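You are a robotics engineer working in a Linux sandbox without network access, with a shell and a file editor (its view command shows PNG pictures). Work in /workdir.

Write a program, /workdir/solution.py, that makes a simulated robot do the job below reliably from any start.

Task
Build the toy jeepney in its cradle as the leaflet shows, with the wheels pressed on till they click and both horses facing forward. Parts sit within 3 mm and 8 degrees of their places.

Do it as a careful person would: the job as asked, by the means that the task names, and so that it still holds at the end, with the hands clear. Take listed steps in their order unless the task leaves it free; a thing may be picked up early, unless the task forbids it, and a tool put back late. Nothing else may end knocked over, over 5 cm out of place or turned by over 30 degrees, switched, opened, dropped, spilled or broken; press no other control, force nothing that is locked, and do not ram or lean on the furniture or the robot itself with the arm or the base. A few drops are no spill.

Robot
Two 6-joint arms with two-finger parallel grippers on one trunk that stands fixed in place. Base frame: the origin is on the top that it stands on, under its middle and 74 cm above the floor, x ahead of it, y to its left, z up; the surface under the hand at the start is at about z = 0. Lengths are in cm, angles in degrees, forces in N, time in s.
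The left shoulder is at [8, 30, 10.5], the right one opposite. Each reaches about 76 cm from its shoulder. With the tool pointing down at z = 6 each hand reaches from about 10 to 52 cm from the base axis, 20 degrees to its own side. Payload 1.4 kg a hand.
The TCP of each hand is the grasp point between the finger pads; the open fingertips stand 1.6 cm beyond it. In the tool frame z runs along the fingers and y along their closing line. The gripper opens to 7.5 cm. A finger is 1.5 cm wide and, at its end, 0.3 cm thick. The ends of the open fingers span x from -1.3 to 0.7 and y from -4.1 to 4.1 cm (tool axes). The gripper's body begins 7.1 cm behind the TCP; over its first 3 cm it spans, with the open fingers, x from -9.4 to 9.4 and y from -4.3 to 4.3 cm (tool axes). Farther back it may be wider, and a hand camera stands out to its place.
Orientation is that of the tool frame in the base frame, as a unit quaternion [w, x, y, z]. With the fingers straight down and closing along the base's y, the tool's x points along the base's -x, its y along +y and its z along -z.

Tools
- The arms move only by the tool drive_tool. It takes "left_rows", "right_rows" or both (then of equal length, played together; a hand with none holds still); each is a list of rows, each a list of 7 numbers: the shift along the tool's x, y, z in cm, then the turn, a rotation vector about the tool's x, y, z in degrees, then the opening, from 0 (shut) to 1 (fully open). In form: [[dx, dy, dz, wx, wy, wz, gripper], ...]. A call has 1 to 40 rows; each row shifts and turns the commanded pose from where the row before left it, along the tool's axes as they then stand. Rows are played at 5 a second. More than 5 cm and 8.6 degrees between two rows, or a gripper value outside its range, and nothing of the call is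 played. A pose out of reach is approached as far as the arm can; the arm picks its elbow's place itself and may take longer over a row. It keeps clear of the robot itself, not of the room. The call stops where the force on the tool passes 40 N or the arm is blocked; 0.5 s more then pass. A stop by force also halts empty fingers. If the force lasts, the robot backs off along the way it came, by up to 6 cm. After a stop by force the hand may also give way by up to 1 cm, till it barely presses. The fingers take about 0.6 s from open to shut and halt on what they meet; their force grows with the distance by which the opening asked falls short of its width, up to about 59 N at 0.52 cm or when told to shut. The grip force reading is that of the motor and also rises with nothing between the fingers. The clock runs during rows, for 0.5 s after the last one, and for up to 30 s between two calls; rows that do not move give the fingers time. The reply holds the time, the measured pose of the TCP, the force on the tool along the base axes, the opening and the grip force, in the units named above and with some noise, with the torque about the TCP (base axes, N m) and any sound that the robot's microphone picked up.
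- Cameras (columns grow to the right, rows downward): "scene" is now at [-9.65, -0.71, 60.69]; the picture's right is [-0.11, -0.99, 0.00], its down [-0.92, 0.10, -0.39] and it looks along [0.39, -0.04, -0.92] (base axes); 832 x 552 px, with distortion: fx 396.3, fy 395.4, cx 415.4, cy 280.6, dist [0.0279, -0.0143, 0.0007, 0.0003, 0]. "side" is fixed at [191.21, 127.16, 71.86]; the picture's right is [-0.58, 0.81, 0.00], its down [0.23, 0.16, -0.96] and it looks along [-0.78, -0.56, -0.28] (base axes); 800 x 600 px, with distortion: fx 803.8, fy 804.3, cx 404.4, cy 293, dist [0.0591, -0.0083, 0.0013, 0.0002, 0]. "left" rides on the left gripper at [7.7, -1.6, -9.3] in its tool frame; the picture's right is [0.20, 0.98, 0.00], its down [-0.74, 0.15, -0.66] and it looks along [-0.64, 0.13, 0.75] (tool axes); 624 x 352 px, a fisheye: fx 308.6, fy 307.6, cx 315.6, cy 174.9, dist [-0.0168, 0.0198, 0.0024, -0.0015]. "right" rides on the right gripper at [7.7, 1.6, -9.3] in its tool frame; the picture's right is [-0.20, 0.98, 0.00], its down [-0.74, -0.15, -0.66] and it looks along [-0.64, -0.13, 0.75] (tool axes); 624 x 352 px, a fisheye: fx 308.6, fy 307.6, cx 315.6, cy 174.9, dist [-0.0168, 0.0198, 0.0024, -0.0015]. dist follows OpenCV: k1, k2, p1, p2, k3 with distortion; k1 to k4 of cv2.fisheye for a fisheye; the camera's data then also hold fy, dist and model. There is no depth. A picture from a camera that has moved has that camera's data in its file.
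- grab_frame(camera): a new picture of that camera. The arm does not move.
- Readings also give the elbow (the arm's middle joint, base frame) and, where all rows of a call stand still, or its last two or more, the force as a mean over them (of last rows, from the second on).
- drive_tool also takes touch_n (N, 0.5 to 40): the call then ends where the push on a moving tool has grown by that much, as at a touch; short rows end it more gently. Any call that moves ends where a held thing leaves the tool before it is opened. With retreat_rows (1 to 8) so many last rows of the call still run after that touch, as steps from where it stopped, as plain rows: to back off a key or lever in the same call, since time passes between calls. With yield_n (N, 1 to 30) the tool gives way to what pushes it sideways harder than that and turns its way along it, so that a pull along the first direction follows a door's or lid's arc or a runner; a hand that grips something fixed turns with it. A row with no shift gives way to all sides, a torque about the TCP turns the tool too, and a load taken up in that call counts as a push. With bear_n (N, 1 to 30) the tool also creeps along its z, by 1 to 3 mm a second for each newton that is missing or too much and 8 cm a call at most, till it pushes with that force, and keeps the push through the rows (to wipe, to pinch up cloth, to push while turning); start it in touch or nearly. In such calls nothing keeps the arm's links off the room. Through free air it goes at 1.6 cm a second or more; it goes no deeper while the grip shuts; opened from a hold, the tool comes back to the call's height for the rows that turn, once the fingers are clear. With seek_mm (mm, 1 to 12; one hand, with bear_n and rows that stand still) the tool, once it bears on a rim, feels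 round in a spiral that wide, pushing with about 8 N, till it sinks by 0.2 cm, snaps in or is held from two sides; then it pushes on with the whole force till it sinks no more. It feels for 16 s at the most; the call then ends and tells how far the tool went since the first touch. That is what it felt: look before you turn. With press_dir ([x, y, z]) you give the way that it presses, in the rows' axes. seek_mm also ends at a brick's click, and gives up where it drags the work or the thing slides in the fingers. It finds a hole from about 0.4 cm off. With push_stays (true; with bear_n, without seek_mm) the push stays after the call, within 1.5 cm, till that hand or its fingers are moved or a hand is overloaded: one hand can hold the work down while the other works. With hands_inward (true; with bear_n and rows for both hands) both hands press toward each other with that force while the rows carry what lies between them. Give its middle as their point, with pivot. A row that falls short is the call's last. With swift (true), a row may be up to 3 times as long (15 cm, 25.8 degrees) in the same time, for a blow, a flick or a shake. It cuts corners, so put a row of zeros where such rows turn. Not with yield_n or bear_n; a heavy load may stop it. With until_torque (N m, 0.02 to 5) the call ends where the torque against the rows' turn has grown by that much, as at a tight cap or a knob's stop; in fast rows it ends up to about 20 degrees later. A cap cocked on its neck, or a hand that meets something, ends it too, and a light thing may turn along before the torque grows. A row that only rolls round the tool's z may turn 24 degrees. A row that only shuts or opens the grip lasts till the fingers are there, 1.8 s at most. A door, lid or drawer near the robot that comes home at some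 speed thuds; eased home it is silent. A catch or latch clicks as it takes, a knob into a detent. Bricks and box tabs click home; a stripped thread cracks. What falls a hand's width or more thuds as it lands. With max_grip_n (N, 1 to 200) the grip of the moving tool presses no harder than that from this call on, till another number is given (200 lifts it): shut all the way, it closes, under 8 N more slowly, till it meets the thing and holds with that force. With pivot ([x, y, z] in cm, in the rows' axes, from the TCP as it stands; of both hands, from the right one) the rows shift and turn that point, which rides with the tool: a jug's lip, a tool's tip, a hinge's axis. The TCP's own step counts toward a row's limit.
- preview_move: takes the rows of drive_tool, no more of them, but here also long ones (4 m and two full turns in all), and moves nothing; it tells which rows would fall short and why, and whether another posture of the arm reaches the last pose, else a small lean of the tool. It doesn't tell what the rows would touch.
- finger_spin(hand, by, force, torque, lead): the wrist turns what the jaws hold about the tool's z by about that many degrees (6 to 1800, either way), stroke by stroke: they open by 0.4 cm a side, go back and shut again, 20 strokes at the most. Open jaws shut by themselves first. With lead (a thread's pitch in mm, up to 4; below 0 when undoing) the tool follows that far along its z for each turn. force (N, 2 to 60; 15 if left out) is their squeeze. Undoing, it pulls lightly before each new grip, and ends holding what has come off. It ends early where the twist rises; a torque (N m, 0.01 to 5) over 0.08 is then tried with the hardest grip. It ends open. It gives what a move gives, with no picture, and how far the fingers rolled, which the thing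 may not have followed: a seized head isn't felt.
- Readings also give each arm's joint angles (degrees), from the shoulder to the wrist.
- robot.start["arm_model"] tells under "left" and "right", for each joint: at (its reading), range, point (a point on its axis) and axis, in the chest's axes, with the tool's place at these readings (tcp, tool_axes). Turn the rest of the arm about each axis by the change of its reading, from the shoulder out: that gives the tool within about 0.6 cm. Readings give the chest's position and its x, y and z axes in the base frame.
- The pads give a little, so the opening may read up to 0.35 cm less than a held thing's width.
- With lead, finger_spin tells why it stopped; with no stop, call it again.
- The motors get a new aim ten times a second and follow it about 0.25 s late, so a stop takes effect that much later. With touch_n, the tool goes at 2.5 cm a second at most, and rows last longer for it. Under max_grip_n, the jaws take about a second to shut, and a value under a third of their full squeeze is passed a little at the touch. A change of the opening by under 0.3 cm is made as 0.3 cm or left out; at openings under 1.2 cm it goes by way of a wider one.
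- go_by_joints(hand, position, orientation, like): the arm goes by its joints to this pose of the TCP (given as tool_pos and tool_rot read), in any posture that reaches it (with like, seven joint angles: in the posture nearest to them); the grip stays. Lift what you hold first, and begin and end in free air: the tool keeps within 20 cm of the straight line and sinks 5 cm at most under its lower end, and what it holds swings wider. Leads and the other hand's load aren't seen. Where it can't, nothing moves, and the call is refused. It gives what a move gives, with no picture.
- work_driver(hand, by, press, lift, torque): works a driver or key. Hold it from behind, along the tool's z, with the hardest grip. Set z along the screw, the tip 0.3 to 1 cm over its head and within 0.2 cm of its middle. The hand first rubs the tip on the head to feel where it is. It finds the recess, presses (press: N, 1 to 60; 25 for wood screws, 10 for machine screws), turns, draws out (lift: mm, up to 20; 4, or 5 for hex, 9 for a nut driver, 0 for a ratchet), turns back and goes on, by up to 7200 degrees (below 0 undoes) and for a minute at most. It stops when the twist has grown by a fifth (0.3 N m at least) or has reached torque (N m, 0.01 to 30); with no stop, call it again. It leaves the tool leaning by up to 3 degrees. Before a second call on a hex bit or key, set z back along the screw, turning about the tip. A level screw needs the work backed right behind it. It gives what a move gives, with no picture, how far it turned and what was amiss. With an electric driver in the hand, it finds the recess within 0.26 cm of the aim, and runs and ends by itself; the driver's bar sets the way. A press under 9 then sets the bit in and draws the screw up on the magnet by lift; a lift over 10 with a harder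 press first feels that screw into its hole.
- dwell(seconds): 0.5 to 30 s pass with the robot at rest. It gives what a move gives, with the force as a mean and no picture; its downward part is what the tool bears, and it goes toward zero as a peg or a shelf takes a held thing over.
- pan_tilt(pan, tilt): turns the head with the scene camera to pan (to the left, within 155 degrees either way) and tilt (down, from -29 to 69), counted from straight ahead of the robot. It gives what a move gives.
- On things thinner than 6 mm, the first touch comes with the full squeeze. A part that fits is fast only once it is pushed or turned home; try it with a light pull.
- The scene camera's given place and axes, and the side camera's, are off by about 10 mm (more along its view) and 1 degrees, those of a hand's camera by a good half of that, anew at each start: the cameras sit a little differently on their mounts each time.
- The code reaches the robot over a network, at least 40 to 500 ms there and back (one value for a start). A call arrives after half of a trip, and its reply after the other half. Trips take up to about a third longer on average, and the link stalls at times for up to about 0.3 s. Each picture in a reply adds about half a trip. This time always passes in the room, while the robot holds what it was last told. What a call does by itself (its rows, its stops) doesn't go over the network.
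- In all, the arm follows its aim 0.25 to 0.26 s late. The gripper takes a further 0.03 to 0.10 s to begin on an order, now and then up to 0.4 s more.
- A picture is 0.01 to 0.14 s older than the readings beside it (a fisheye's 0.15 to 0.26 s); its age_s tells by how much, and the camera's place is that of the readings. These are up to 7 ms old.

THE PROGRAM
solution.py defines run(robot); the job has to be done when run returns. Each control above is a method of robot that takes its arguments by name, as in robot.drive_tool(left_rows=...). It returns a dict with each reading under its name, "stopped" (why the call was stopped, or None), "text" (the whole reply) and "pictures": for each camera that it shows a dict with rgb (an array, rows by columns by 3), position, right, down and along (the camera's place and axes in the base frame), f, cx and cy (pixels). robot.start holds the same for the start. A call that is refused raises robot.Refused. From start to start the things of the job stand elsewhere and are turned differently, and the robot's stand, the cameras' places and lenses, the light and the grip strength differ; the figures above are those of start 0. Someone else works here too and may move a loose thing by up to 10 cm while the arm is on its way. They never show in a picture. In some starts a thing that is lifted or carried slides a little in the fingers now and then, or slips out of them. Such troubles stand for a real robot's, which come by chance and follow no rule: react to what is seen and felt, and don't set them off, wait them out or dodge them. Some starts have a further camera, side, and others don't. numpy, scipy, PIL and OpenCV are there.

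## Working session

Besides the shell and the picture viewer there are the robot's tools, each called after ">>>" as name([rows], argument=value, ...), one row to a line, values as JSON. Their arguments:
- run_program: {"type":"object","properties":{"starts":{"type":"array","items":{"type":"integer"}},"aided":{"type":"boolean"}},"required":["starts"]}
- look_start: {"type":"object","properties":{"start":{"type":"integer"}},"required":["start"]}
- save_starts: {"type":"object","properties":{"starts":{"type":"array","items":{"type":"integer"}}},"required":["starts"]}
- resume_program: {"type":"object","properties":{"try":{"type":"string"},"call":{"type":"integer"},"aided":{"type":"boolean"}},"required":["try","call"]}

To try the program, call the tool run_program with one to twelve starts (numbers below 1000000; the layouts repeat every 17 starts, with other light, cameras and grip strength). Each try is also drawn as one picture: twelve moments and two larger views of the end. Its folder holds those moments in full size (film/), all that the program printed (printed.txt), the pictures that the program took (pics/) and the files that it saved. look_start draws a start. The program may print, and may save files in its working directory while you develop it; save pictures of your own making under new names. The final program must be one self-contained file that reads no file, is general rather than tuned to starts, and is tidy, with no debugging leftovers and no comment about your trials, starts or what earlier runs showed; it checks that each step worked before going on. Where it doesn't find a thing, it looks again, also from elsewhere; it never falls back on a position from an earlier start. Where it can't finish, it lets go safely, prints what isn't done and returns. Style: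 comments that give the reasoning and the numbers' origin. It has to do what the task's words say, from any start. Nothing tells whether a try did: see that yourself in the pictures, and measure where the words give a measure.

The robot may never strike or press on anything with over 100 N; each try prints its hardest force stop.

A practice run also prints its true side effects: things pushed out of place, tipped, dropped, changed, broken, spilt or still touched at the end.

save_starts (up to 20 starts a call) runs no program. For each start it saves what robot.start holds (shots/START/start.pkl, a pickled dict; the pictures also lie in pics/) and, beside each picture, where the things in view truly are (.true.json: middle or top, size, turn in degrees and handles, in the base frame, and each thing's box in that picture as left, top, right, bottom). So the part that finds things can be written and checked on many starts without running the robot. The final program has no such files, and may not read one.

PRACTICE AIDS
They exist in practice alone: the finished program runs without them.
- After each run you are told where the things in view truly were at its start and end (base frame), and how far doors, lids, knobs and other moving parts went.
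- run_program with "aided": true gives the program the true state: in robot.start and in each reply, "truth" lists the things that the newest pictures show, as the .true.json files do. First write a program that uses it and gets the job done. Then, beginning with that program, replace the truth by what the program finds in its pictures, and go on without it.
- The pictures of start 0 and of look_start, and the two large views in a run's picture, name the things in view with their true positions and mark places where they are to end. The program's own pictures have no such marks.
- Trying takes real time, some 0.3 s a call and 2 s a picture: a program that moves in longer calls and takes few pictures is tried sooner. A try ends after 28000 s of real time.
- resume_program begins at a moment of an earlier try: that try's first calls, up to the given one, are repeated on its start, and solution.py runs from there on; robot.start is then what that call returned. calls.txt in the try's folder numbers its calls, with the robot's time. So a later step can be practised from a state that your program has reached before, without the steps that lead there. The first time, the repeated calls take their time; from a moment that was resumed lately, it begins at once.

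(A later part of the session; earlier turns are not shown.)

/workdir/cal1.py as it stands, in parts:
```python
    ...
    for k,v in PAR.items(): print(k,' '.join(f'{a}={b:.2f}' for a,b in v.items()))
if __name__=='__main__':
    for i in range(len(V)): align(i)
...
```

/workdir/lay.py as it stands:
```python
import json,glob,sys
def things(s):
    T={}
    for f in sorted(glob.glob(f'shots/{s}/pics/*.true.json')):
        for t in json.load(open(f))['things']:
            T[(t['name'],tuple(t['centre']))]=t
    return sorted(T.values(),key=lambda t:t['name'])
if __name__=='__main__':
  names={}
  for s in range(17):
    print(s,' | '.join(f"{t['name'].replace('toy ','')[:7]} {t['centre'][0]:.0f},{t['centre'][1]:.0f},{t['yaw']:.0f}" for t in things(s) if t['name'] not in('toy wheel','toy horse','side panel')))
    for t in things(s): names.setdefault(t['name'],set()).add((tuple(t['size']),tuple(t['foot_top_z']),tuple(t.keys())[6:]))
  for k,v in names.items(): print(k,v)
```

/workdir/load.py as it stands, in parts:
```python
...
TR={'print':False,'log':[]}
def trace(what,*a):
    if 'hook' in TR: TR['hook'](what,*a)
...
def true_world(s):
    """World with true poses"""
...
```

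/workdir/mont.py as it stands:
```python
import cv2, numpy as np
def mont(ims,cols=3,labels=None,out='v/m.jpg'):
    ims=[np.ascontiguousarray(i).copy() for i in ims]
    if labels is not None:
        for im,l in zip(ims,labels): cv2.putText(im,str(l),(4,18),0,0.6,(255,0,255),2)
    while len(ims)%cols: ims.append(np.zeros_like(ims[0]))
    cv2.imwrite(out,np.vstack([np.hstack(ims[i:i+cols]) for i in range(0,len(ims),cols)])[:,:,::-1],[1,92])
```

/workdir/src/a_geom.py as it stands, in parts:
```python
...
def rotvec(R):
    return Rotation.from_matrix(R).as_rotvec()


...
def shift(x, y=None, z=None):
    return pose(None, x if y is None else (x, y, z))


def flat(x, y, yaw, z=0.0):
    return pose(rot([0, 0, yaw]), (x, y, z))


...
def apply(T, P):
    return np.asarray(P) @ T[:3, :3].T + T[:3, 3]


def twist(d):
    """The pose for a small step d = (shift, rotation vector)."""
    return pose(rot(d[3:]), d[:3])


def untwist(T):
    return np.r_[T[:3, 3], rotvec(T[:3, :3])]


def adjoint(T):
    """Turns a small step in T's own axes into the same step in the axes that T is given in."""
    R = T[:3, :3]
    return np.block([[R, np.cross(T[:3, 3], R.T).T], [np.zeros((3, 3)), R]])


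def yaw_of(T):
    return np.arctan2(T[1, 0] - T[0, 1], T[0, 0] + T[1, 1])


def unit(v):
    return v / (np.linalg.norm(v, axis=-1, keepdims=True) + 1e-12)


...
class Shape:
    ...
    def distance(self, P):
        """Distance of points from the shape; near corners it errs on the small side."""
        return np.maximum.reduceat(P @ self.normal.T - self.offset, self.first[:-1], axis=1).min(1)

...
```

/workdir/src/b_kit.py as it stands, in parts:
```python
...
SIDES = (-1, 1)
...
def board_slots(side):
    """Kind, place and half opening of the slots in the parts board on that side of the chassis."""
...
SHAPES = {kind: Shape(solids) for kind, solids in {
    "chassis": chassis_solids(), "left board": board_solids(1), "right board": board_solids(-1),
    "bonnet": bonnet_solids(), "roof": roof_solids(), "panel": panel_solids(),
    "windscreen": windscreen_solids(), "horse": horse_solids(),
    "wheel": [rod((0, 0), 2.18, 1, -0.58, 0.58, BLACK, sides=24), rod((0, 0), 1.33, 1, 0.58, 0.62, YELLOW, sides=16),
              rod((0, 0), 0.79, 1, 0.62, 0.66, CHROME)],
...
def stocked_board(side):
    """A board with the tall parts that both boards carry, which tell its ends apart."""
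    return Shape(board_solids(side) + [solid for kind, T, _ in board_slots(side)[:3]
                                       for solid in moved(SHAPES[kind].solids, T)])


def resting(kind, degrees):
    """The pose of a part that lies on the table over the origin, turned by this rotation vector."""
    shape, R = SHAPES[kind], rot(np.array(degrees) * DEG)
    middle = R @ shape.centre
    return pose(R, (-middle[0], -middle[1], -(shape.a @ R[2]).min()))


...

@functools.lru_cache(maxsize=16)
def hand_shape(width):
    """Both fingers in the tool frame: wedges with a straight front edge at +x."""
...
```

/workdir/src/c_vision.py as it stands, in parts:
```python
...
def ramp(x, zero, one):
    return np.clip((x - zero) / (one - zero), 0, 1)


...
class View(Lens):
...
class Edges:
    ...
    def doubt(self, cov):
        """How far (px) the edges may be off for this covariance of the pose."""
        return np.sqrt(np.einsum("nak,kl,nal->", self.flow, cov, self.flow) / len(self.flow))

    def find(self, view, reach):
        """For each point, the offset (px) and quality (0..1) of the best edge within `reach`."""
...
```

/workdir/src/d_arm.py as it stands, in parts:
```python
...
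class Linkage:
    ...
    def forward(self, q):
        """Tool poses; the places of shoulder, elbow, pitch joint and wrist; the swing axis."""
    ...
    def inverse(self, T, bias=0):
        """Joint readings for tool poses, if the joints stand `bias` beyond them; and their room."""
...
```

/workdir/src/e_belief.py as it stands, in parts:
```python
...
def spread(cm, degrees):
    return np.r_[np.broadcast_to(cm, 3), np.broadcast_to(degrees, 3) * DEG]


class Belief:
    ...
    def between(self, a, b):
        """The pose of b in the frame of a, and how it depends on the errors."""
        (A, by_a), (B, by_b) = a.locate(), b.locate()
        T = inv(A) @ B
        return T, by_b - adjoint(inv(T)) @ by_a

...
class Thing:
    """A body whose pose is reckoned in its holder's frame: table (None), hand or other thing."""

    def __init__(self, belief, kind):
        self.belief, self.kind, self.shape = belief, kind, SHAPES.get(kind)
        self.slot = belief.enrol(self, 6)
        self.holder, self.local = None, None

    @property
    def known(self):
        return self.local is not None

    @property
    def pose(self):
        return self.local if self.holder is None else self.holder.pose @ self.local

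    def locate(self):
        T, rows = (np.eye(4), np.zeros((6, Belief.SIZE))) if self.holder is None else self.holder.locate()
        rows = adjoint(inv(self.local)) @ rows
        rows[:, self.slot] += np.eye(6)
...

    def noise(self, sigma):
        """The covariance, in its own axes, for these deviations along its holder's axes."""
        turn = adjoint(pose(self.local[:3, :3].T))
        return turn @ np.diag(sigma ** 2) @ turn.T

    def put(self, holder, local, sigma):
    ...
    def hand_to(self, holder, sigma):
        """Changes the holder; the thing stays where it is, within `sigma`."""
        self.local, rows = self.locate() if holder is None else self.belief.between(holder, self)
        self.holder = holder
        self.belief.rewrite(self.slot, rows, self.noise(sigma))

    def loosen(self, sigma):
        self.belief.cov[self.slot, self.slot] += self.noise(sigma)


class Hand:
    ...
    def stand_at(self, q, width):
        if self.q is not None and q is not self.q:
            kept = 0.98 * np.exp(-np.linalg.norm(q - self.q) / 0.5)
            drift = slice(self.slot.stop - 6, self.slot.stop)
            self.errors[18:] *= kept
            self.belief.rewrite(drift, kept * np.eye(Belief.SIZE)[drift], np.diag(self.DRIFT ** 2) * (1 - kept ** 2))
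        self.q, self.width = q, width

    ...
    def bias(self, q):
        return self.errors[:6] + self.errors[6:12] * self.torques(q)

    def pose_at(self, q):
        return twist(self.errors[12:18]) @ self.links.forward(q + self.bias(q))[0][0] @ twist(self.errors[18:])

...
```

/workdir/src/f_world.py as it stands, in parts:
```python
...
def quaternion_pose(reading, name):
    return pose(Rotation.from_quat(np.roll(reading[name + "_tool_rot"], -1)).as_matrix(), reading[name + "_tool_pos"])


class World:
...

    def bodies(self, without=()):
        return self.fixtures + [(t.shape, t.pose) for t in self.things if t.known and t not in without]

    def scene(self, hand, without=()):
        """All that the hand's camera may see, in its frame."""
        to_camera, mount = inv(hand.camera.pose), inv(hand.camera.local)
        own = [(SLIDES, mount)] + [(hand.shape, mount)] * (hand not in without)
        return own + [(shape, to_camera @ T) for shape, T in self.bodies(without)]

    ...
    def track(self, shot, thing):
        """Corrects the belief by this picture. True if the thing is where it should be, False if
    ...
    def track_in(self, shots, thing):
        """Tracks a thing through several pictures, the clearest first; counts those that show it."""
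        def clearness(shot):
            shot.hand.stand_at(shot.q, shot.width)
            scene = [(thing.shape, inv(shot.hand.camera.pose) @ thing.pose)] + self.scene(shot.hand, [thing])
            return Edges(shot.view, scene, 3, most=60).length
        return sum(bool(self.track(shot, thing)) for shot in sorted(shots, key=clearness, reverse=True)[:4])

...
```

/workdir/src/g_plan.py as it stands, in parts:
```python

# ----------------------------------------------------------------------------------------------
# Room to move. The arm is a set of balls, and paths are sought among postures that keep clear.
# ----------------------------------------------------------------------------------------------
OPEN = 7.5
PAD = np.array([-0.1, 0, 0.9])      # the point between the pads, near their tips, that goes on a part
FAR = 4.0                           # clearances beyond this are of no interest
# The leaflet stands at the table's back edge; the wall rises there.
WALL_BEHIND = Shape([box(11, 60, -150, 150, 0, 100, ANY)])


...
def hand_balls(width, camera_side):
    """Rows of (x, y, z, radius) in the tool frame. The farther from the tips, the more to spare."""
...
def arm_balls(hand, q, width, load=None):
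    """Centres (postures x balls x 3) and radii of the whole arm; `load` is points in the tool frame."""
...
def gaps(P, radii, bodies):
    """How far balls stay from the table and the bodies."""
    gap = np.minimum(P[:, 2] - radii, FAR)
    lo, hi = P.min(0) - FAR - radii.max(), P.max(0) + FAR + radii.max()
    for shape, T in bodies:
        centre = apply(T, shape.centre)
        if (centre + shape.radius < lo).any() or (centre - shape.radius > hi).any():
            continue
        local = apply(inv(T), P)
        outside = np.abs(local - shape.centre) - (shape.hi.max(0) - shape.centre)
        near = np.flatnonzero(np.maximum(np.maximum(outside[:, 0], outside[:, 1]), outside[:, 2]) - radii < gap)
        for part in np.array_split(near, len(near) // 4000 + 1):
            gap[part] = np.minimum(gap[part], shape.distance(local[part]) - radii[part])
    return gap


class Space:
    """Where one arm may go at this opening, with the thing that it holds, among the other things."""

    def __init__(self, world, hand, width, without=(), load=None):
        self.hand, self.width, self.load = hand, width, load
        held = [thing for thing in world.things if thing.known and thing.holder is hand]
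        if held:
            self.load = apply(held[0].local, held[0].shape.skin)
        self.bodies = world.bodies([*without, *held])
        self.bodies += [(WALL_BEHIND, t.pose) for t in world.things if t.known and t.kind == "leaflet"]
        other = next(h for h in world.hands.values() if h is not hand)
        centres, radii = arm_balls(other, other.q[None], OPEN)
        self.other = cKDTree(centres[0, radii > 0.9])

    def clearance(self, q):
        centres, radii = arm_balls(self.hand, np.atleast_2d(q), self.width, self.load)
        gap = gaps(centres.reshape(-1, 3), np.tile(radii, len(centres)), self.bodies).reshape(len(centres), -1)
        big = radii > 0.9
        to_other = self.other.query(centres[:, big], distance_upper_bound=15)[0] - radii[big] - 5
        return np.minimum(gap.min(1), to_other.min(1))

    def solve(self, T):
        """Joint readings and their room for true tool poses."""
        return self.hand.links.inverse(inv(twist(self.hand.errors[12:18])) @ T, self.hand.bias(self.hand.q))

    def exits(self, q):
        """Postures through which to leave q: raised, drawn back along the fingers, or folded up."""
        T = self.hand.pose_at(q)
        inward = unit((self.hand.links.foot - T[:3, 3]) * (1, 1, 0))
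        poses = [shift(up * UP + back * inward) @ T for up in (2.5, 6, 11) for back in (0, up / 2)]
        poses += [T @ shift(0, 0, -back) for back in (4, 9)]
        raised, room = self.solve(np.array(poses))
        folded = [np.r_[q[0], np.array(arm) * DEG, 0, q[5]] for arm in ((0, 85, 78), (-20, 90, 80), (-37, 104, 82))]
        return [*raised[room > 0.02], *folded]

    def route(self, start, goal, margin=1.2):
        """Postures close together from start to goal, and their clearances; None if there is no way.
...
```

View /workdir/v/m.jpg

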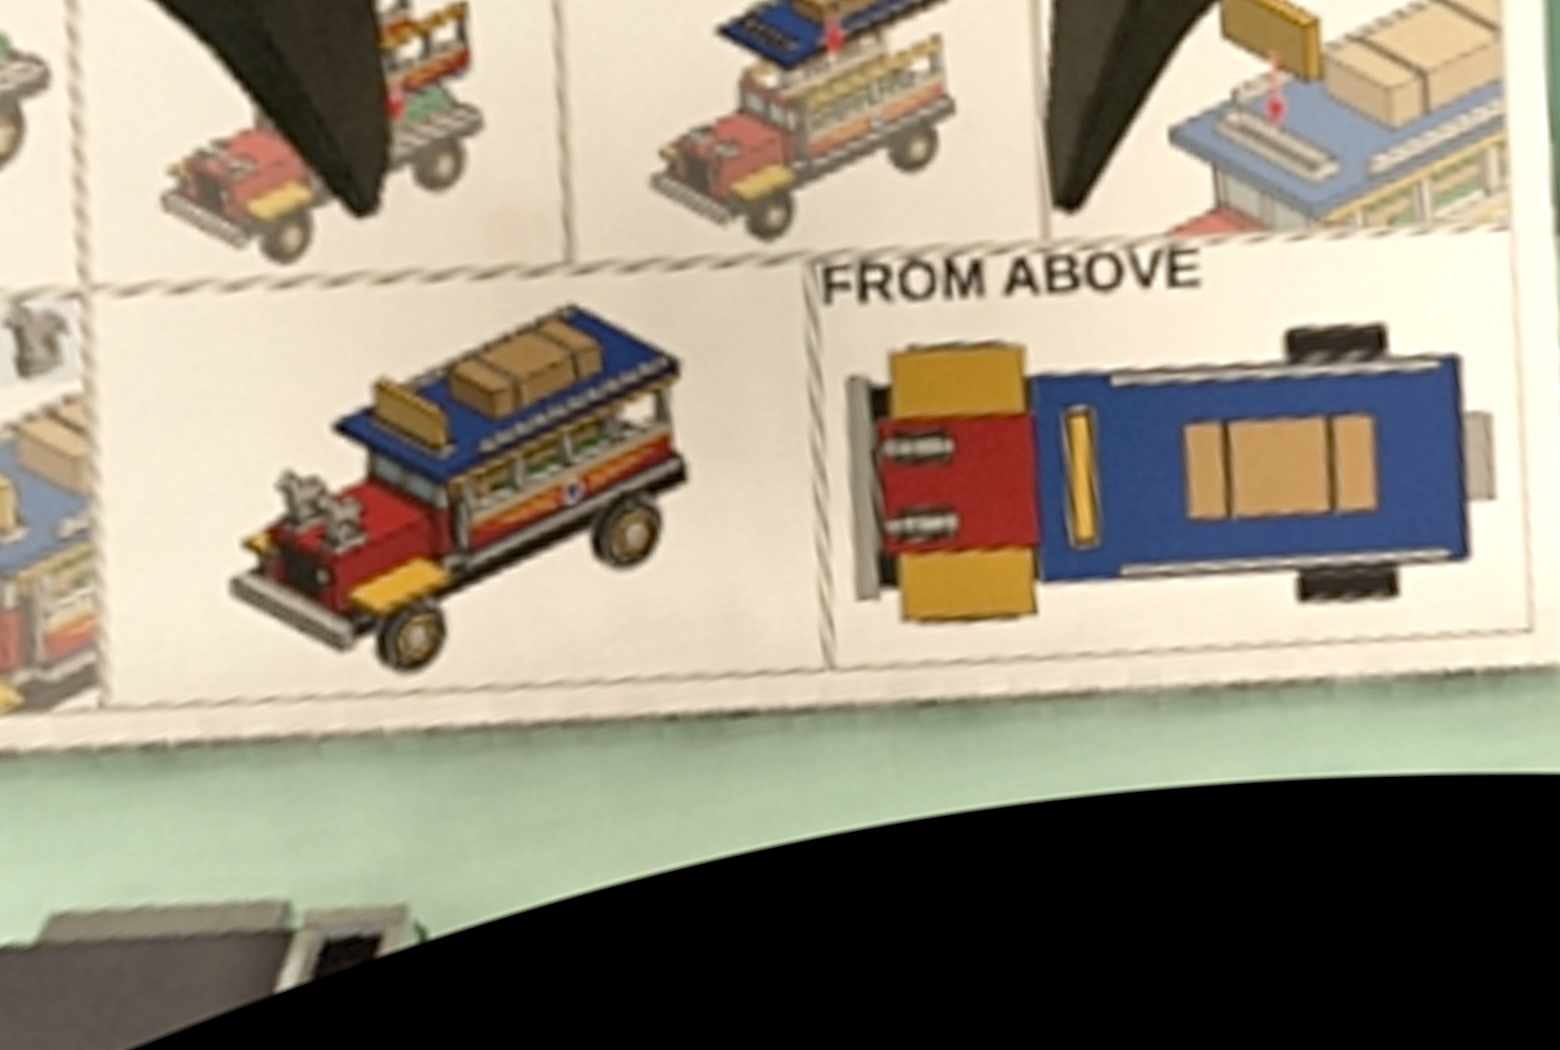

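```bash
cd /workdir
python - <<'E'
import re
s=open('src/g_plan.py').read()
s=s[:s.index('\n\n# ----------------------------------------------------------------------------------------------\n# Grips.')]
s=s.replace('''    def solve(self, T):
        """Joint readings and their room for true tool poses."""
        return self.hand.links.inverse(inv(twist(self.hand.errors[12:18])) @ T, self.hand.bias(self.hand.q))

''','').replace('self.solve(np.array(poses))','self.hand.postures(np.array(poses))')
s=s.replace('''        self.hand, self.width, self.load = hand, width, load
        held = [thing for thing in world.things if thing.known and thing.holder is hand]
        if held:
            self.load = apply(held[0].local, held[0].shape.skin)
''','''        held = [thing for thing in world.things if thing.known and thing.holder is hand and thing not in without]
        self.hand, self.width = hand, width
        self.load = apply(held[0].local, held[0].shape.skin) if held else None
''').replace('without=(), load=None):\n        held','without=()):\n        held')
open('src/g_plan.py','w').write(s)
s=open('src/e_belief.py').read()
s=s.replace('''    @property
    def pose(self):
        return self.pose_at(self.q)
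''','''    def postures(self, T):
        """Joint readings and their room for many true tool poses; good to a few millimetres."""
        return self.links.inverse(inv(twist(self.errors[12:18])) @ T, self.bias(self.q))

    def posture(self, T):
        """The same for one pose, but exact."""
        q, T = self.q, inv(twist(self.errors[12:18])) @ T @ inv(twist(self.errors[18:]))
        for _ in range(3):
            (q,), (room,) = self.links.inverse(T, self.bias(q))
        return q, room

    @property
    def pose(self):
        return self.pose_at(self.q)
''')
s=s.replace('''    def noise(self, sigma):
        """The covariance, in its own axes, for these deviations along its holder's axes."""
        turn = adjoint(pose(self.local[:3, :3].T))
''','''    def noise(self, sigma):
        """The covariance, in its own axes, for these deviations along its holder's axes.
        A thing in a hand turns about the pads."""
        turn = adjoint(inv(self.local) @ shift(PAD if isinstance(self.holder, Hand) else self.local[:3, 3]))
''')
open('src/e_belief.py','w').write(s)
E
cat > src/h_arm.py <<'E'


# ----------------------------------------------------------------------------------------------
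# Driving an arm.
# ----------------------------------------------------------------------------------------------
class Setback(Exception):
    """A step did not work out; the caller looks again and makes a new plan."""


def between_poses(A, B, cm, degrees):
    """Poses from A (left out) to B in a straight line, in steps no greater than these."""
    step = untwist(inv(A) @ B)
    count = int(max(np.linalg.norm(step[:3]) / cm, np.linalg.norm(step[3:]) / (degrees * DEG))) + 1
    return [A @ twist(step * (k + 1) / count) for k in range(count)]


class Arm:
    """Rows move the commanded pose, which is not read back: it is reckoned here."""

    def __init__(self, robot, world, hand):
        self.robot, self.world, self.hand, self.name = robot, world, hand, hand.name
        self.read(robot.start)
        self.command, self.opening = self.reading, OPEN

    def read(self, reply):
        self.reply, self.reading = reply, quaternion_pose(reply, self.name)
        self.q, self.width = self.hand.links.inverse(self.reading)[0][0], reply[self.name + "_width"]
        self.to_present()

    def to_present(self):
        self.hand.stand_at(self.q, self.width)

    @property
    def load(self):
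        return next((thing for thing in self.world.things if thing.known and thing.holder is self.hand), None)

    def play(self, poses, **options):
        """One row for each pose (of the readings), and a row at rest. Tells why it stopped, if so."""
        path = [self.command]
        for T in [*poses, None]:
            path += between_poses(path[-1], path[-1] if T is None else T, 4.95, 8.5)
        steps = [untwist(inv(A) @ B) for A, B in zip(path, path[1:])]
        rows = [[*map(float, np.r_[step[:3], step[3:] / DEG]), float(self.opening / OPEN)] for step in steps]
        for k in range(0, len(rows), 40):
            self.read(self.robot.drive_tool(**{self.name + "_rows": rows[k:k + 40]}, **options))
            stopped = self.reply["stopped"]
            self.command = self.reading if stopped or "bear_n" in options else path[min(k + 40, len(rows))]
            trace("play", self, rows[k:k + 40], options)
            if stopped:
                return stopped
        return None

    def open_to(self, width):
        self.opening = min(width, OPEN)
        self.play([self.command] * 2)

    def glide(self, T, pace=1.0, **options):
        """Goes straight to a true pose at `pace` cm a row. The command keeps its present lead over
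        the reading, which makes up for the joints' sag."""
        q, room = self.hand.posture(T)
        if room < -2 * DEG:
            raise Setback("out of reach")
        goal = self.hand.links.forward(q)[0][0] @ inv(self.reading) @ self.command
        return self.play(between_poses(self.command, goal, pace, 4 * pace), **options)

    def miss(self, T):
        """How far (cm) the fingers are from a true pose; a turn counts at 5 cm of lever."""
        step = untwist(inv(self.hand.pose) @ T)
        return np.linalg.norm(step[:3]) + 5 * np.linalg.norm(step[3:])

    def settle(self, T, within=0.08):
        """Friction leaves the arm up to 2 mm short; a second or third go makes that up."""
        for _ in range(3):
            if self.miss(T) > within and self.glide(T):
                raise Setback("the arm was stopped")

    def travel(self, goal, opening=None):
        """Goes to a posture by a free way, the slower the nearer it passes things."""
        widest = max(self.width, opening or 0)
        found = Space(self.world, self.hand, widest).route(self.q, goal)
        if found is None:
            raise Setback("no free way")
        q, clear = found
        T = self.hand.links.forward(q)[0]
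        lengths = np.linalg.norm(np.diff(T[:, :3, 3], axis=0), axis=1)
        angles = Rotation.from_matrix(T[:-1, :3, :3].transpose(0, 2, 1) @ T[1:, :3, :3]).magnitude()
        pace = np.clip(0.3 + 0.2 * np.minimum(clear[:-1], clear[1:]), 0.3, 1)
        rows = np.r_[0, np.cumsum(np.maximum(lengths / 4.6, angles / (7.8 * DEG)) / pace + 1e-6)]
        marks = np.linspace(0, rows[-1], int(rows[-1]) + 2)[1:]
        self.opening = self.opening if opening is None else min(opening, OPEN)
        if self.play(self.hand.links.forward(np.stack([np.interp(marks, rows, joint) for joint in q.T], 1))[0]):
            raise Setback("the arm was stopped")

    def shoot(self):
        picture = self.robot.grab_frame(camera=self.name)["pictures"][self.name]
        return Shot(self.hand, self.q, self.width, View(picture))
E
cat > src/i_grips.py <<'E'


# ----------------------------------------------------------------------------------------------
# Grips. A grip is the tool's pose in a part's frame. Grips that differ only by a turn under
# which the part looks the same form a family: any member may take it and any other set it down.
# ----------------------------------------------------------------------------------------------
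# Per kind: closing axis, width there, and pairs of (where the pads go, extra cost).
FACES = {
    "wheel": [(0, 4.36, [((0, 0.15, 0), 0), ((0, 0.5, 0), 1.0)])],
    "bench": [(1, 1.5, [((0, 0, 1.65), 0), ((-2.2, 0, 1.65), 0.5), ((-4.2, 0, 1.65), 1.5)])],
    "bonnet": [(1, 5.46, [((0, 0, 2.2), 0), ((-2, 0, 2.3), 0.7), ((2, 0, 2.3), 0.7)])],
    "roof": [(1, 3.86, [((1.3, 0, 2.15), 0), ((-1.2, 0, 2.15), 0.3)])],
    "panel": [(1, 0.66, [((0, 0, 5.0), 0), ((-3.6, 0, 5.0), 0.6), ((-6.6, 0, 5.0), 1.5)])],
    "windscreen": [(0, 0.66, [((0, 0, 5.0), 0), ((0, -2.3, 5.0), 0.6)]), (1, 6.06, [((0, 0, 4.6), 0.8)])],
    "sign": [(0, 0.66, [((0, 0, 1.7), 0)]), (1, 5.12, [((0, 0, 1.7), 0.8)])],
    "horse": [(1, 0.58, [((-0.05, 0, 1.95), 0), ((-0.9, 0, 2.6), 1.0)])],
}
STAND_OFF = 4.5     # cm along the fingers from which a grip is begun, and to which the hand leaves
SPARE_TO_TAKE, SPARE_TO_LEAVE = 1.2, 0.7    # cm that the fingers open beyond the part's width
LIFT = 1.5 * UP     # frees a part from any slot or peg, with 0.7 cm to spare

# A place for a part: its pose in a holder's frame (None: the table), and the shift that frees it.
Seat = collections.namedtuple("Seat", "holder local way_out")


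def seat_pose(seat, out=0.0):
    """The part's pose in the seat, or that share of the way out of it."""
    T = shift(out * seat.way_out) @ seat.local
    return T if seat.holder is None else seat.holder.pose @ T


def same_looking_turns(kind):
    if kind == "wheel":
        return np.array([pose(rot([0, a, 0])) for a in np.arange(0, 360, 10) * DEG])
    return np.array([np.eye(4)] + [flat(0, 0, np.pi)] * (kind in LOOK_ALIKE_TURNED))


class Grips:
    def __init__(self, kind):
        rows, shape = [], SHAPES[kind]
        for (axis, width, spots), sign in itertools.product(FACES[kind], SIDES):
            closing = sign * np.eye(3)[axis]
            down = np.c_[np.cross(closing, -UP), closing, -UP]
            balls = hand_balls(round(min(width + 0.6, OPEN), 1), 0)
            for (spot, cost), tilt in itertools.product(spots, np.arange(-170, 181, 10) * DEG):
                T = pose(down @ rot([0, tilt, 0]), spot) @ shift(-PAD)
                if (shape.distance(apply(T, balls[:, :3])) > balls[:, 3] - 0.05).all():
                    family = len(rows)
                    rows += [(turn @ T, width, cost, family) for turn in same_looking_turns(kind)]
        self.pose, self.width, self.cost, self.family = map(np.array, zip(*rows))

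    def best_in_family(self, costs):
        """For each grip (last axis), the least cost among the members of its family."""
        first, size = np.unique(self.family, return_counts=True)
        return np.repeat(np.minimum.reduceat(costs, first, axis=-1), size, axis=-1)


grips_of = functools.lru_cache(maxsize=None)(Grips)


def about_pad(degrees):
    return shift(PAD) @ pose(rot(np.array(degrees) * DEG)) @ shift(-PAD)


def pose_costs(world, hand, X, openings, way_out, without):
    """The cost (inf: impossible) of working at tool poses X: the hand has to come and go along its
    fingers at that opening, and to make the shift `way_out`. Upright and roomy is cheap."""
    cost, openings = np.full(len(X), np.inf), np.minimum(np.broadcast_to(openings, len(X)), OPEN)
    space = Space(world, hand, OPEN, without)
    possible = (X[:, 2, 2] < -0.3) & (hand.postures(X)[1] > 1.5 * DEG)
    for space.width in np.unique(openings[possible]):
        i = np.flatnonzero(possible & (openings == space.width))
        clear, room = np.full(len(X), FAR), np.full(len(X), np.inf)
        for stage in (X, X @ shift(0, 0, -STAND_OFF), X @ shift(0, 0, -STAND_OFF / 2), shift(way_out) @ X):
            if len(i):
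                q, to_limits = hand.postures(stage[i])
                clear[i], room[i] = np.minimum(clear[i], space.clearance(q)), np.minimum(room[i], to_limits)
                i = i[(clear[i] > 0) & (room[i] > 1.5 * DEG)]
        cost[i] = 2 * (np.arccos(np.clip(-X[i, 2, 2], -1, 1)) ** 2 + ramp(room[i], 12 * DEG, 0) ** 2 +
                       ramp(clear[i], 0.6, 0) ** 2)
    return cost
E
sed -i 's/^PAD = .*//' src/g_plan.py; python - <<'E'
s=open('/workdir/src/g_plan.py').read()
s=s.replace("OPEN = 7.5\n\n","")
open('/workdir/src/g_plan.py','w').write(s)
s=open('/workdir/src/b_kit.py').read()
s=s.replace('''@functools.lru_cache(maxsize=16)
def hand_shape''','''OPEN = 7.5
PAD = np.array([-0.1, 0, 0.9])      # the point between the pads, near their tips, that goes on a part


@functools.lru_cache(maxsize=16)
def hand_shape''')
open('/workdir/src/b_kit.py','w').write(s)
E
head -12 src/g_plan.py
```

```text
# ----------------------------------------------------------------------------------------------
# Room to move. The arm is a set of balls, and paths are sought among postures that keep clear.
# ----------------------------------------------------------------------------------------------
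FAR = 4.0                           # clearances beyond this are of no interest
# The leaflet stands at the table's back edge; the wall rises there.
WALL_BEHIND = Shape([box(11, 60, -150, 150, 0, 100, ANY)])


@functools.lru_cache(maxsize=64)
def hand_balls(width, camera_side):
```

```bash
cd /workdir; python - <<'E'
s=open('src/g_plan.py').read()
s=s.replace('''    """How far balls stay from the table and the bodies."""
    gap = np.minimum(P[:, 2] - radii, FAR)
''','''    """How far balls stay from the bodies."""
    gap = np.full(len(P), FAR)
''')
s=s.replace('''    def __init__(self, world, hand, width, without=()):''','''    def __init__(self, world, hand, width, without=(), other_parked=False):''')
s=s.replace('''arm_balls(other, other.q[None], OPEN)''','''arm_balls(other, (other.parking if other_parked else other.q)[None], OPEN)''')
s=s.replace('''        return np.minimum(gap.min(1), to_other.min(1))''','''        return np.c_[gap, to_other, centres[..., 2] - radii].min(1)''')
open('src/g_plan.py','w').write(s)
s=open('src/i_grips.py').read()
s=s.replace("Space(world, hand, OPEN, without)","Space(world, hand, OPEN, without, other_parked=True)")
s=s.replace('''[flat(0, 0, np.pi)] * (kind in LOOK_ALIKE_TURNED))''','''[flat(0, 0, np.pi)] * (kind in ("bench", "sign")))''')
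s=s.replace('''[((0, 0, 5.0), 0), ((-3.6, 0, 5.0), 0.6), ((-6.6, 0, 5.0), 1.5)])],''','''[((x, 0, 5.0), (x / 5) ** 2) for x in (0, -3.6, 3.6, -6.6, 6.6)])],''')
s=s.replace('''[((0, 0, 5.0), 0), ((0, -2.3, 5.0), 0.6)]), (1, 6.06''','''[((0, y, 5.0), abs(y) / 4) for y in (0, -2.3, 2.3)]), (1, 6.06''')
open('src/i_grips.py','w').write(s)
E
cat > src/j_planner.py <<'E'


# ----------------------------------------------------------------------------------------------
# Planning the next move of a part: straight to its seat, or by way of a stop on the table.
# ----------------------------------------------------------------------------------------------
Move = collections.namedtuple("Move", "cost part hand grip width skew seat")

# Beyond the reach of a square grip, the fingers may close askew (degrees about the tool's x and z):
# a free part then turns into line with the pads. A slot allows little of that.
SKEWS = sorted(((abs(x) * 1.5 + abs(z)) / 5, (x, 0, z)) for x in (0, -8, 8, -16, 16) for z in (0, -10, 10, -20, 20, -35, 35))
SKEW_IN_SLOT, STOP_COST = 4.5, 5


def way_out_on_table(seat):
    return seat.way_out if seat.holder is None else seat.holder.pose[:3, :3] @ seat.way_out


class Planner:
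    def __init__(self, world, part, without=()):
        self.world, self.part, self.without = world, part, [part, *without]
        self.grips, self.hands = grips_of(part.kind), list(world.hands.values())

    def costs(self, hand, poses, spare, way_out=LIFT, only=None, skew=(0, 0, 0)):
        """Costs (poses x grips) of the chosen grips on the part at each of these poses."""
        i = np.flatnonzero(np.ones(len(self.grips.cost)) if only is None else only)
        X = np.reshape(poses, (-1, 1, 4, 4)) @ self.grips.pose[i] @ about_pad(skew)
        cost = np.full((len(X), len(self.grips.cost)), np.inf)
        if len(i):
            cost[:, i] = pose_costs(self.world, hand, X.reshape(-1, 4, 4), np.tile(self.grips.width[i] + spare, len(X)),
                                    way_out, self.without).reshape(len(X), -1)
        return cost

    @functools.lru_cache(maxsize=4)
    def takes(self, hand):
        """For each grip, the cost of taking the part where it is, and the skew that this needs."""
        cost, skews = np.full(len(self.grips.cost), np.inf), np.zeros((len(self.grips.cost), 3))
        for extra, skew in SKEWS[:1] if self.part.kind == "wheel" else SKEWS:
            if extra <= SKEW_IN_SLOT or self.part.holder is None:
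                new = self.costs(hand, self.part.pose, SPARE_TO_TAKE, only=cost > extra + self.grips.cost, skew=skew)[0]
                new += extra + self.grips.cost
                skews[new < cost], cost = skew, np.minimum(cost, new)
        return cost, skews

    def leaves(self, hand, seat):
        """For each grip, the cost of setting the part into the seat with it."""
        return self.grips.best_in_family(self.costs(hand, seat_pose(seat), SPARE_TO_LEAVE, way_out_on_table(seat))[0])

    def move(self, cost, hand, k, seat):
        return Move(cost, self.part, hand, self.grips.pose[k], self.grips.width[k], about_pad(self.takes(hand)[1][k]), seat)

    def direct(self, seat):
        totals = [(self.takes(hand)[0] + self.leaves(hand, seat), hand) for hand in self.hands]
        total, hand = min(totals, key=lambda pair: pair[0].min())
        return self.move(total.min(), hand, total.argmin(), seat)

    def cheapest(self, cost, count=8):
        """Marks the grips of the few cheapest families."""
        cost = self.grips.best_in_family(cost)
        families = self.grips.family[np.argsort(cost)[:np.isfinite(cost).sum()]]
        return np.isin(self.grips.family, list(dict.fromkeys(families))[:count])

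    def by_way_of_stop(self, seat, keep_off=()):
        """The first of two moves, with a stop on the table where the part gets a better grip."""
        leaves = {hand: self.leaves(hand, seat) + self.grips.cost for hand in self.hands}
        first = min(self.hands, key=lambda hand: self.takes(hand)[0].min())
        second = min(self.hands, key=lambda hand: leaves[hand].min())
        take, leave = self.takes(first)[0], leaves[second]
        stops = self.table_stops([first, second], keep_off)
        if np.isinf(take.min() + leave.min()) or not len(stops):
            return self.move(np.inf, first, 0, None)
        down = take + self.grips.best_in_family(self.costs(first, stops, SPARE_TO_TAKE, only=self.cheapest(take, 16)))
        onward = leave + self.costs(second, stops, SPARE_TO_TAKE, only=self.cheapest(leave))
        total = down + onward.min(1, keepdims=True) + STOP_COST
        stop, k = np.unravel_index(total.argmin(), total.shape)
        return self.move(total.min(), first, k, Seat(None, stops[stop], LIFT))

    def table_stops(self, hands, keep_off=(), count=14):
        """Poses for the part on bare table. The table surely spans the outline round all things."""
        world, bodies = self.world, self.world.bodies([self.part])
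        corners = np.vstack([apply(T, shape.skin) for shape, T in world.bodies()])
        outline = cv2.convexHull(corners[corners[:, 2] < 1.5, :2].astype(np.float32))
        spots = np.array([(x, y, 1.0) for x in np.arange(-30, 70, 4) for y in np.arange(-50, 100, 4)
                          if cv2.pointPolygonTest(outline, (float(x), float(y)), True) > 3])
        elbow_room = cKDTree(np.vstack([apply(T, shape.skin) for shape, T in bodies])).query(spots)[0]
        merit = np.minimum(elbow_room, 12)
        for hand in hands:      # the hand works best 25 to 42 cm from its foot
            merit -= 0.5 * np.maximum(np.abs(np.linalg.norm(spots - hand.links.foot, axis=1) - 33.5) - 8.5, 0)
        merit[gaps(spots, np.zeros(len(spots)), bodies) < 2.5] = -np.inf
        for place in keep_off:
            merit[np.linalg.norm(spots[:, :2] - place[:2], axis=1) < 12 + self.part.shape.radius] = -np.inf
        rest = resting(self.part.kind, (90, 0, 0) if self.part.kind == "wheel" else (0, 0, 0))
        stops = np.array([flat(*spots[k, :2], yaw) @ rest for k in np.argsort(-merit)[:count] if np.isfinite(merit[k])
                          for yaw in np.arange(0, 360, 20) * DEG]).reshape(-1, 4, 4)
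        skin = self.part.shape.skin[::3]
        return stops[[gaps(apply(T, skin), np.zeros(len(skin)), bodies).min() > 2 for T in stops]]

    def next_move(self, seat):
        move = self.direct(seat)
        return move if move.cost < STOP_COST + 2 else min(move, self.by_way_of_stop(seat), key=lambda move: move.cost)
E
cat > src/k_builder.py <<'E'


# ----------------------------------------------------------------------------------------------
# The work.
# ----------------------------------------------------------------------------------------------
SEATED = spread((0.07, 0.07, 0.02), 0.7)            # the play of a part in its slot
JUST_GRIPPED = spread((0.15, 0.03, 0.15), (0.7, 3, 0.7))    # the pads fix it only across them
CARRIED = spread((0.15, 0.005, 0.15), (0.1, 3, 0.1))
FOLDED = np.array([-20, 88, 79, 0]) * DEG


class Builder:
    def __init__(self, robot):
        self.world = World(robot.start)
        self.arms = {hand: Arm(robot, self.world, hand) for hand in self.world.hands.values()}
        self.left, self.right = self.arms.values()
        self.chassis = self.world.add("chassis")
        self.boards = {side: self.world.add(name + " board") for side, name in ((1, "left"), (-1, "right"))}
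        self.leaflet, self.roof, self.bonnet, *self.benches, self.sign = map(
            self.world.add, ("leaflet", "roof", "bonnet", "bench", "bench", "sign"))
        self.stock = {side: [self.world.add(kind) for kind, _, _ in board_slots(side)[:5 if side > 0 else 4]]
                      for side in SIDES}

    # ---- Looking ----

    def survey(self):
        """The left camera sweeps the table from high up; all things are then sought in its pictures."""
        world, shots = self.world, []
        for arm in (self.right, self.left):
            arm.travel(np.r_[arm.q[0], FOLDED, arm.q[5]])
        for slew in (78, 56, 34, 12, -10, -32, -54, -72):
            self.left.travel(np.array([slew, -18, 84, 80, 10, 95]) * DEG, OPEN if slew > 20 else 1.2)
            shots.append(self.left.shoot())
        for k in (2, 3, 1, 4):
            world.track(shots[k], self.left.hand)
        for thing in (self.chassis, *self.boards.values(), self.leaflet, self.roof, self.bonnet, *self.benches, self.sign):
            self.search_in(shots, thing)
        self.left.to_present()
        for arm in self.arms.values():
            arm.hand.parking = self.parking(arm)

    def search_in(self, shots, thing):
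        side = next((side for side, board in self.boards.items() if board is thing), 0)
        rests = [resting(thing.kind, (0, 0, 0))] + [resting("sign", (0, 90, 0))] * (thing is self.sign)
        shape = stocked_board(side) if side else None
        where = (lambda place: side * apply(inv(self.chassis.pose), [*place, 0])[1] > 0) if side else None
        if self.world.find(thing, shots, rests, shape, where):
            if side:
                for part, (_, T, _) in zip(self.stock[side], board_slots(side)):
                    part.put(thing, T, spread((0.08, 0.08, 0.02), 2))
            self.world.track_in(shots, thing)

    def parking(self, arm):
        """A folded posture that points away from all the work."""
        q = np.array([np.r_[slew, FOLDED, 0] for slew in np.arange(-135, 136, 15) * DEG])
        work = np.array([thing.pose[:3, 3] for thing in self.world.things if thing.known] +
                        [other.links.foot for other in self.arms if other is not arm.hand])
        away = cKDTree(work).query(arm.hand.links.forward(q)[0][:, :3, 3] * (1, 1, 0))[0]
        return q[np.argmax(np.minimum(away, 35) + 10 * Space(self.world, arm.hand, OPEN).clearance(q) - np.abs(q[:, 0]))]

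    def use(self, hand):
        """Gives the arm of that hand, with the other one out of its way."""
        for other in self.arms.values():
            if other.hand is not hand and np.abs(other.q - other.hand.parking).max() > 0.1:
                other.travel(other.hand.parking)
        return self.arms[hand]

    def look(self, arm, *things):
        """Takes a picture and tracks the things and what holds them. Tells which ones it showed."""
        shot, found = arm.shoot(), {}
        self.world.track(shot, arm.hand)
        for thing in (*things, self.chassis):
            chain = [thing]
            while isinstance(chain[0].holder, Thing):
                chain.insert(0, chain[0].holder)
            found.update({link: self.world.track(shot, link) for link in chain if link not in found})
        trace("look", self, shot, things, found)
        return found

    # ---- Handling ----

    def pick(self, move):
        arm, part = self.use(move.hand), move.part

        def aim(back):
            return part.pose @ move.grip @ move.skew @ shift(0, 0, -back)
        opening = move.width + SPARE_TO_TAKE
        if np.trace(self.world.belief.doubt(self.world.belief.between(arm.hand, part)[1])[:3, :3]) > 0.4 ** 2:
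            q, room = arm.hand.posture(shift(5 * UP) @ aim(STAND_OFF))
            if room > 0:
                arm.travel(q, max(opening, 4))
                self.look(arm, part)
        arm.travel(arm.hand.posture(aim(STAND_OFF))[0], opening)
        self.look(arm, part)
        arm.settle(aim(STAND_OFF), 0.3)
        arm.glide(aim(STAND_OFF / 2))
        self.look(arm, part)
        arm.settle(aim(STAND_OFF / 2), 0.15)
        arm.glide(aim(0), 0.6)
        arm.settle(aim(0), 0.2)
        arm.open_to(0)
        trace("gripped", self, arm, move)
        if abs(arm.width - move.width + 0.1) > 0.4:
            arm.open_to(opening)
            arm.glide(aim(STAND_OFF))
            raise Setback("the fingers did not close on the " + part.kind)
        part.put(arm.hand, inv(move.grip), JUST_GRIPPED)
        arm.glide(shift(LIFT) @ arm.hand.pose, 0.5)
        self.look(arm, part)

    def seat_held(self, arm, seat, width):
        """The seat, with the held part turned the way that suits the hand best."""
        part = arm.load
        turns = same_looking_turns(part.kind)
        cost = pose_costs(self.world, arm.hand, seat_pose(seat) @ turns @ inv(part.local), width + SPARE_TO_LEAVE,
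                          way_out_on_table(seat), [part])
        if np.isinf(cost.min()):
            raise Setback("this grip does not suit the place")
        return seat._replace(local=seat.local @ turns[cost.argmin()])

    def place(self, arm, seat, width):
        part = arm.load
        seat = self.seat_held(arm, seat, width)
        watch = [part] + [seat.holder] * (seat.holder is not None)

        def aim(out):
            return seat_pose(seat, out) @ inv(part.local)
        arm.travel(arm.hand.posture(shift(1.0 * UP) @ aim(1.3))[0])
        part.loosen(CARRIED)
        self.look(arm, *watch)
        arm.glide(aim(1.2), 0.7)
        arm.settle(aim(1.2))
        self.look(arm, *watch)
        arm.glide(aim(0.75), 0.4)
        arm.settle(aim(0.75), 0.06)
        self.look(arm, *watch)
        arm.settle(aim(0.75), 0.06)
        arm.glide(aim(-0.05), 0.25)
        trace("seated", self, arm, seat)
        if part.kind == "wheel":
            way = arm.hand.pose[:3, :3].T @ -unit(way_out_on_table(seat))
            arm.play([arm.command] * 8, bear_n=25, press_dir=way.tolist())
            trace("seated", self, arm, seat)
        self.look(arm, *watch)
        trace("seated", self, arm, seat)
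        arm.open_to(width + SPARE_TO_LEAVE)
        part.hand_to(seat.holder, spread(0.1, 2))
        arm.glide(arm.hand.pose @ shift(0, 0, -STAND_OFF), 0.8)
        self.look(arm, part)
        trace("left", self, part, seat)

    def mount(self, part, seat):
        for _ in range(3):
            move = Planner(self.world, part).next_move(seat)
            trace("move", self, move)
            if np.isinf(move.cost):
                raise Setback("no plan")
            self.pick(move)
            self.place(self.arms[move.hand], move.seat, move.width)
            if move.seat is seat:
                return

    def steps(self):
        """The leaflet's steps: each part with its seat."""
        def on(holder, x, y, z):
            return Seat(holder, shift(x, y, z), LIFT)
        chassis, stock = self.chassis, self.stock
        steps = [(stock[side][k], Seat(chassis, flat(x, side * 5.05, (1 - side) * np.pi / 2, AXLE_Z), np.array([0, side * 1.5, 0])))
                 for side in (1, -1) for k, x in enumerate(AXLES_X)]
        steps += [(bench, on(chassis, 5.7, side * 1.95, DECK)) for bench, side in zip(self.benches, SIDES)]
        steps += [(stock[1][4], on(chassis, -4.41, 0, DECK)), (self.bonnet, on(chassis, -8.7, 0, DECK))]
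        steps += [(stock[side][2], on(chassis, 4.2, side * 3.54, DECK)) for side in SIDES]
        steps += [(self.roof, on(chassis, 3.3, 0, 10.41)), (self.sign, on(self.roof, -7.25, 0, 1.16))]
        return steps + [(stock[side][3], on(self.bonnet, -1.79, side * 1.6, 3.31)) for side in SIDES]
E
cat > devrun.py <<'E'
"""Development harness: logging, overlays, checkpoints."""
import load,pickle,time,os,traceback
from load import *
class Rec:
    def __init__(s,robot): s.r=robot; s.start=robot.start; s.Refused=robot.Refused; s.n=0; s.truth={}; s.clock=0; s.f=open('rec.pkl','wb'); s.note(robot.start); pickle.dump(('start',None,robot.start),s.f)
    def note(s,r):
        s.clock=r.get('clock',s.clock)
        if 'truth' in r: s.truth=r['truth']
    def __getattr__(s,k):
        if k.startswith('__'): raise AttributeError(k)
        def call(**a):
            r=getattr(s.r,k)(**a); s.n+=1; s.note(r); pickle.dump((k,a,r),s.f); s.f.flush(); return r
        return call
LOG=None; R=None
def log(*a): print(*a,file=LOG,flush=True)
def f(v,n=2): return ' '.join(f'{x:.{n}f}' for x in np.ravel(v))
def fT(T): d=untwist(T); return f(d[:3])+' | '+f(d[3:]/DEG,1)
TRK=[]
def hook(what,*a):
    t=f'{R.n:4d} {R.clock:6.1f}'
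    if what=='play':
        arm,rows,o=a; r=arm.reply; n=arm.name; extra=[l for l in r['text'].split('\n') if not l.startswith(('left','right','clock','chest','head','truth'))]
        log(t,n[0],f'rows {len(rows)}',{k:v for k,v in o.items() if k!='press_dir'} or '','lag',fT(inv(arm.reading)@arm.command),'F',f(r[n+'_ft_force'],0),'w',arm.width,r['stopped'] or '',' '.join(extra)[:300])
    elif what=='track':
        W,shot,th,m,found=a
        if m.length: TRK.append(f"{getattr(th,'kind','hand')}{'' if found else '!'} {m.score:.2f}/{m.surprise:.1f}/{m.length:.0f}")
    elif what=='look':
        B,shot,things,found=a; log(t,'  look',', '.join(TRK)); TRK.clear()
        pickle.dump((shot.view.image.clip(0,255).astype(np.uint8),shot.hand.lens,[(sh.solids,T) for sh,T in B.world.scene(shot.hand)]),open(f'o{R.n:04d}.pkl','wb'))
    elif what=='fit':
        W,shot,th,m,place=a; log(t,'  fit',th.kind,f(m.lying[:2,3],0),f'{yaw_of(m.lying)/DEG:.0f} {m.score:.2f}/{m.evidence:.1f}')
    elif what=='move':
        B,m=a; TRK.clear(); log(t,'MOVE',m.part.kind,m.hand.name,f'cost {m.cost:.1f}','grip',fT(m.grip),'skew',f(rotvec(m.skew[:3,:3])/DEG,0),'to',getattr(m.seat and m.seat.holder,'kind','table'))
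    elif what=='gripped':
        B,arm,m=a; log(t,'  gripped',arm.width,'of',m.width,'off',fT(inv(m.part.pose@m.grip@m.skew)@arm.hand.pose))
    elif what=='seated':
        B,arm,seat=a; log(t,'  seated',fT(inv(seat_pose(seat))@arm.load.pose),'in hand',fT(arm.load.local))
    elif what=='left':
        B,part,seat=a; log(t,'  LEFT',part.kind,fT(inv(seat_pose(seat))@part.pose))
    else: log(t,'  ',what,*[x if isinstance(x,(str,int)) else f(x) for x in a if isinstance(x,(str,int,float,np.ndarray))])
def begin(robot):
    global LOG,R
    LOG=open('log.txt','w'); R=Rec(robot); TR['hook']=hook; return R
def save(B,name):
    for a in B.arms.values(): a.robot=None; a.reply={k:v for k,v in a.reply.items() if k not in('pictures','truth')}
    pickle.dump((B,R.n),open(f'ck_{name}.pkl','wb')); log('CHECKPOINT',name,'call',R.n)
    for a in B.arms.values(): a.robot=R
def restore(path):
    B,R.n=pickle.load(open(path,'rb'))
    for a in B.arms.values(): a.robot=R
    return B
E
cat > solution.py <<'E'
import sys; sys.path.insert(0,'/workdir')
import devrun
from devrun import *
def run(robot):
    R=begin(robot); B=Builder(R); B.survey()
    for k,(part,seat) in enumerate(B.steps()):
        save(B,k)
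        if k in (1,3): continue
        try: B.mount(part,seat)
        except Exception as e:
            log(traceback.format_exc()); print(k,part.kind,repr(e))
            if not isinstance(e,Setback) or any(a.load for a in B.arms.values()): break
E
cat > t10.py <<'E'
# kinematic fake robot for catching plain bugs: no pictures
from devrun import *
import devrun
class Fake:
    Refused=Exception
    def __init__(s,k):
        s.start=pickle.load(open(f'/workdir/shots/{k}/start.pkl','rb')); s.T={h:quaternion_pose(s.start,h) for h in('left','right')}; s.w={'left':7.5,'right':7.5}; s.t=0; s.hold=0
    def drive_tool(s,**a):
        for h in s.T:
            for r in a.get(h+'_rows',[]):
                assert np.linalg.norm(r[:3])<=5 and np.linalg.norm(r[3:6])<=8.6
                s.T[h]=s.T[h]@twist(np.r_[r[:3],np.array(r[3:6])*DEG]); s.w[h]=max(r[6]*7.5,s.hold); s.t+=.2
        s.t+=.5; o={'stopped':None,'clock':s.t,'text':''}
        for h in s.T: o.update({h+'_tool_pos':s.T[h][:3,3],h+'_tool_rot':np.roll(Rotation.from_matrix(s.T[h][:3,:3]).as_quat(),1),h+'_width':s.w[h],h+'_ft_force':[0,0,0]})
        return o
def setup(k):
    F=Fake(k); R=begin(F); B=Builder(R); W=true_world(k); z=spread(.01,.01)
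    for th in B.world.things:
        src=next((t for t in W.things if t.kind==th.kind and t.holder is None and not hasattr(t,'used')),None)
        if src: src.used=1; th.put(None,src.local,z)
    for side,b in B.boards.items():
        for part,(_,T,_) in zip(B.stock[side],board_slots(side)): part.put(b,T,z)
    for arm in B.arms.values(): arm.travel(np.r_[arm.q[0],FOLDED,arm.q[5]])
    for arm in B.arms.values(): arm.hand.parking=B.parking(arm)
    B.look=lambda arm,*t:collections.defaultdict(lambda:True)
    return F,B
if __name__=='__main__':
  os.makedirs(f'/tmp/fk{sys.argv[1]}',exist_ok=True); os.chdir(f'/tmp/fk{sys.argv[1]}')
  for k in map(int,sys.argv[1:]):
    F,B=setup(k); out=[]; t0=time.time(); pick=B.pick
    def p(m): F.hold=m.width; out.append(f'{m.part.kind[:2]}:{m.hand.name[0]}{m.cost:.0f}'+'>'*(m.seat.holder is None)); pick(m)
    B.pick=p
    for part,seat in B.steps():
        try: B.mount(part,seat)
        except Setback as e:
            out.append(f'[{part.kind} {e}]'); part.put(seat.holder,seat.local,SEATED)
            for a in B.arms.values(): a.play([a.hand.links.forward(np.r_[a.q[0],FOLDED,0])[0][0]])
    print(k,f'{time.time()-t0:.0f}s robot {F.t:.0f}s',[round(h.parking[0]/DEG) for h in B.arms],' '.join(out),flush=True)
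E
export OMP_NUM_THREADS=1 OPENBLAS_NUM_THREADS=1; python t10.py 10 7
```

```text
Traceback (most recent call last):
  File "/workdir/t10.py", line 30, in <module>
    F,B=setup(k); out=[]; t0=time.time(); pick=B.pick
        ~~~~~^^^
  File "/workdir/t10.py", line 17, in setup
    F=Fake(k); R=begin(F); B=Builder(R); W=true_world(k); z=spread(.01,.01)
                                           ~~~~~~~~~~^^^
  File "/workdir/load.py", line 40, in true_world
    t=g('chassis')[0]; C=flat(*t['centre'][:2],t['yaw']*DEG); W.add('chassis').put(None,C,z)
      ~~~~~~~~~~~~^^^
IndexError: list index out of range
```

```bash
cd /workdir; sed -i "s#glob.glob(f'shots/#glob.glob(f'/workdir/shots/#" lay.py; export OMP_NUM_THREADS=1 OPENBLAS_NUM_THREADS=1; python t10.py 10 7
```

```text
10 24s robot 321s [-135, -30] wh:l0 wh:l1 wh:l0 wh:l1 be:l2 be:l4 wi:l1 bo:l1 pa:l0 pa:l0 ro:l5> ro:l0 si:l8> si:l2 ho:l1 ho:l1
7 24s robot 337s [-135, -60] wh:l0 wh:l0 wh:l0 wh:l1 be:l1 be:l3 wi:l0 bo:l5> bo:l0 pa:l0 pa:l0 ro:r5> ro:l0 si:l6 ho:l0 ho:l0
```

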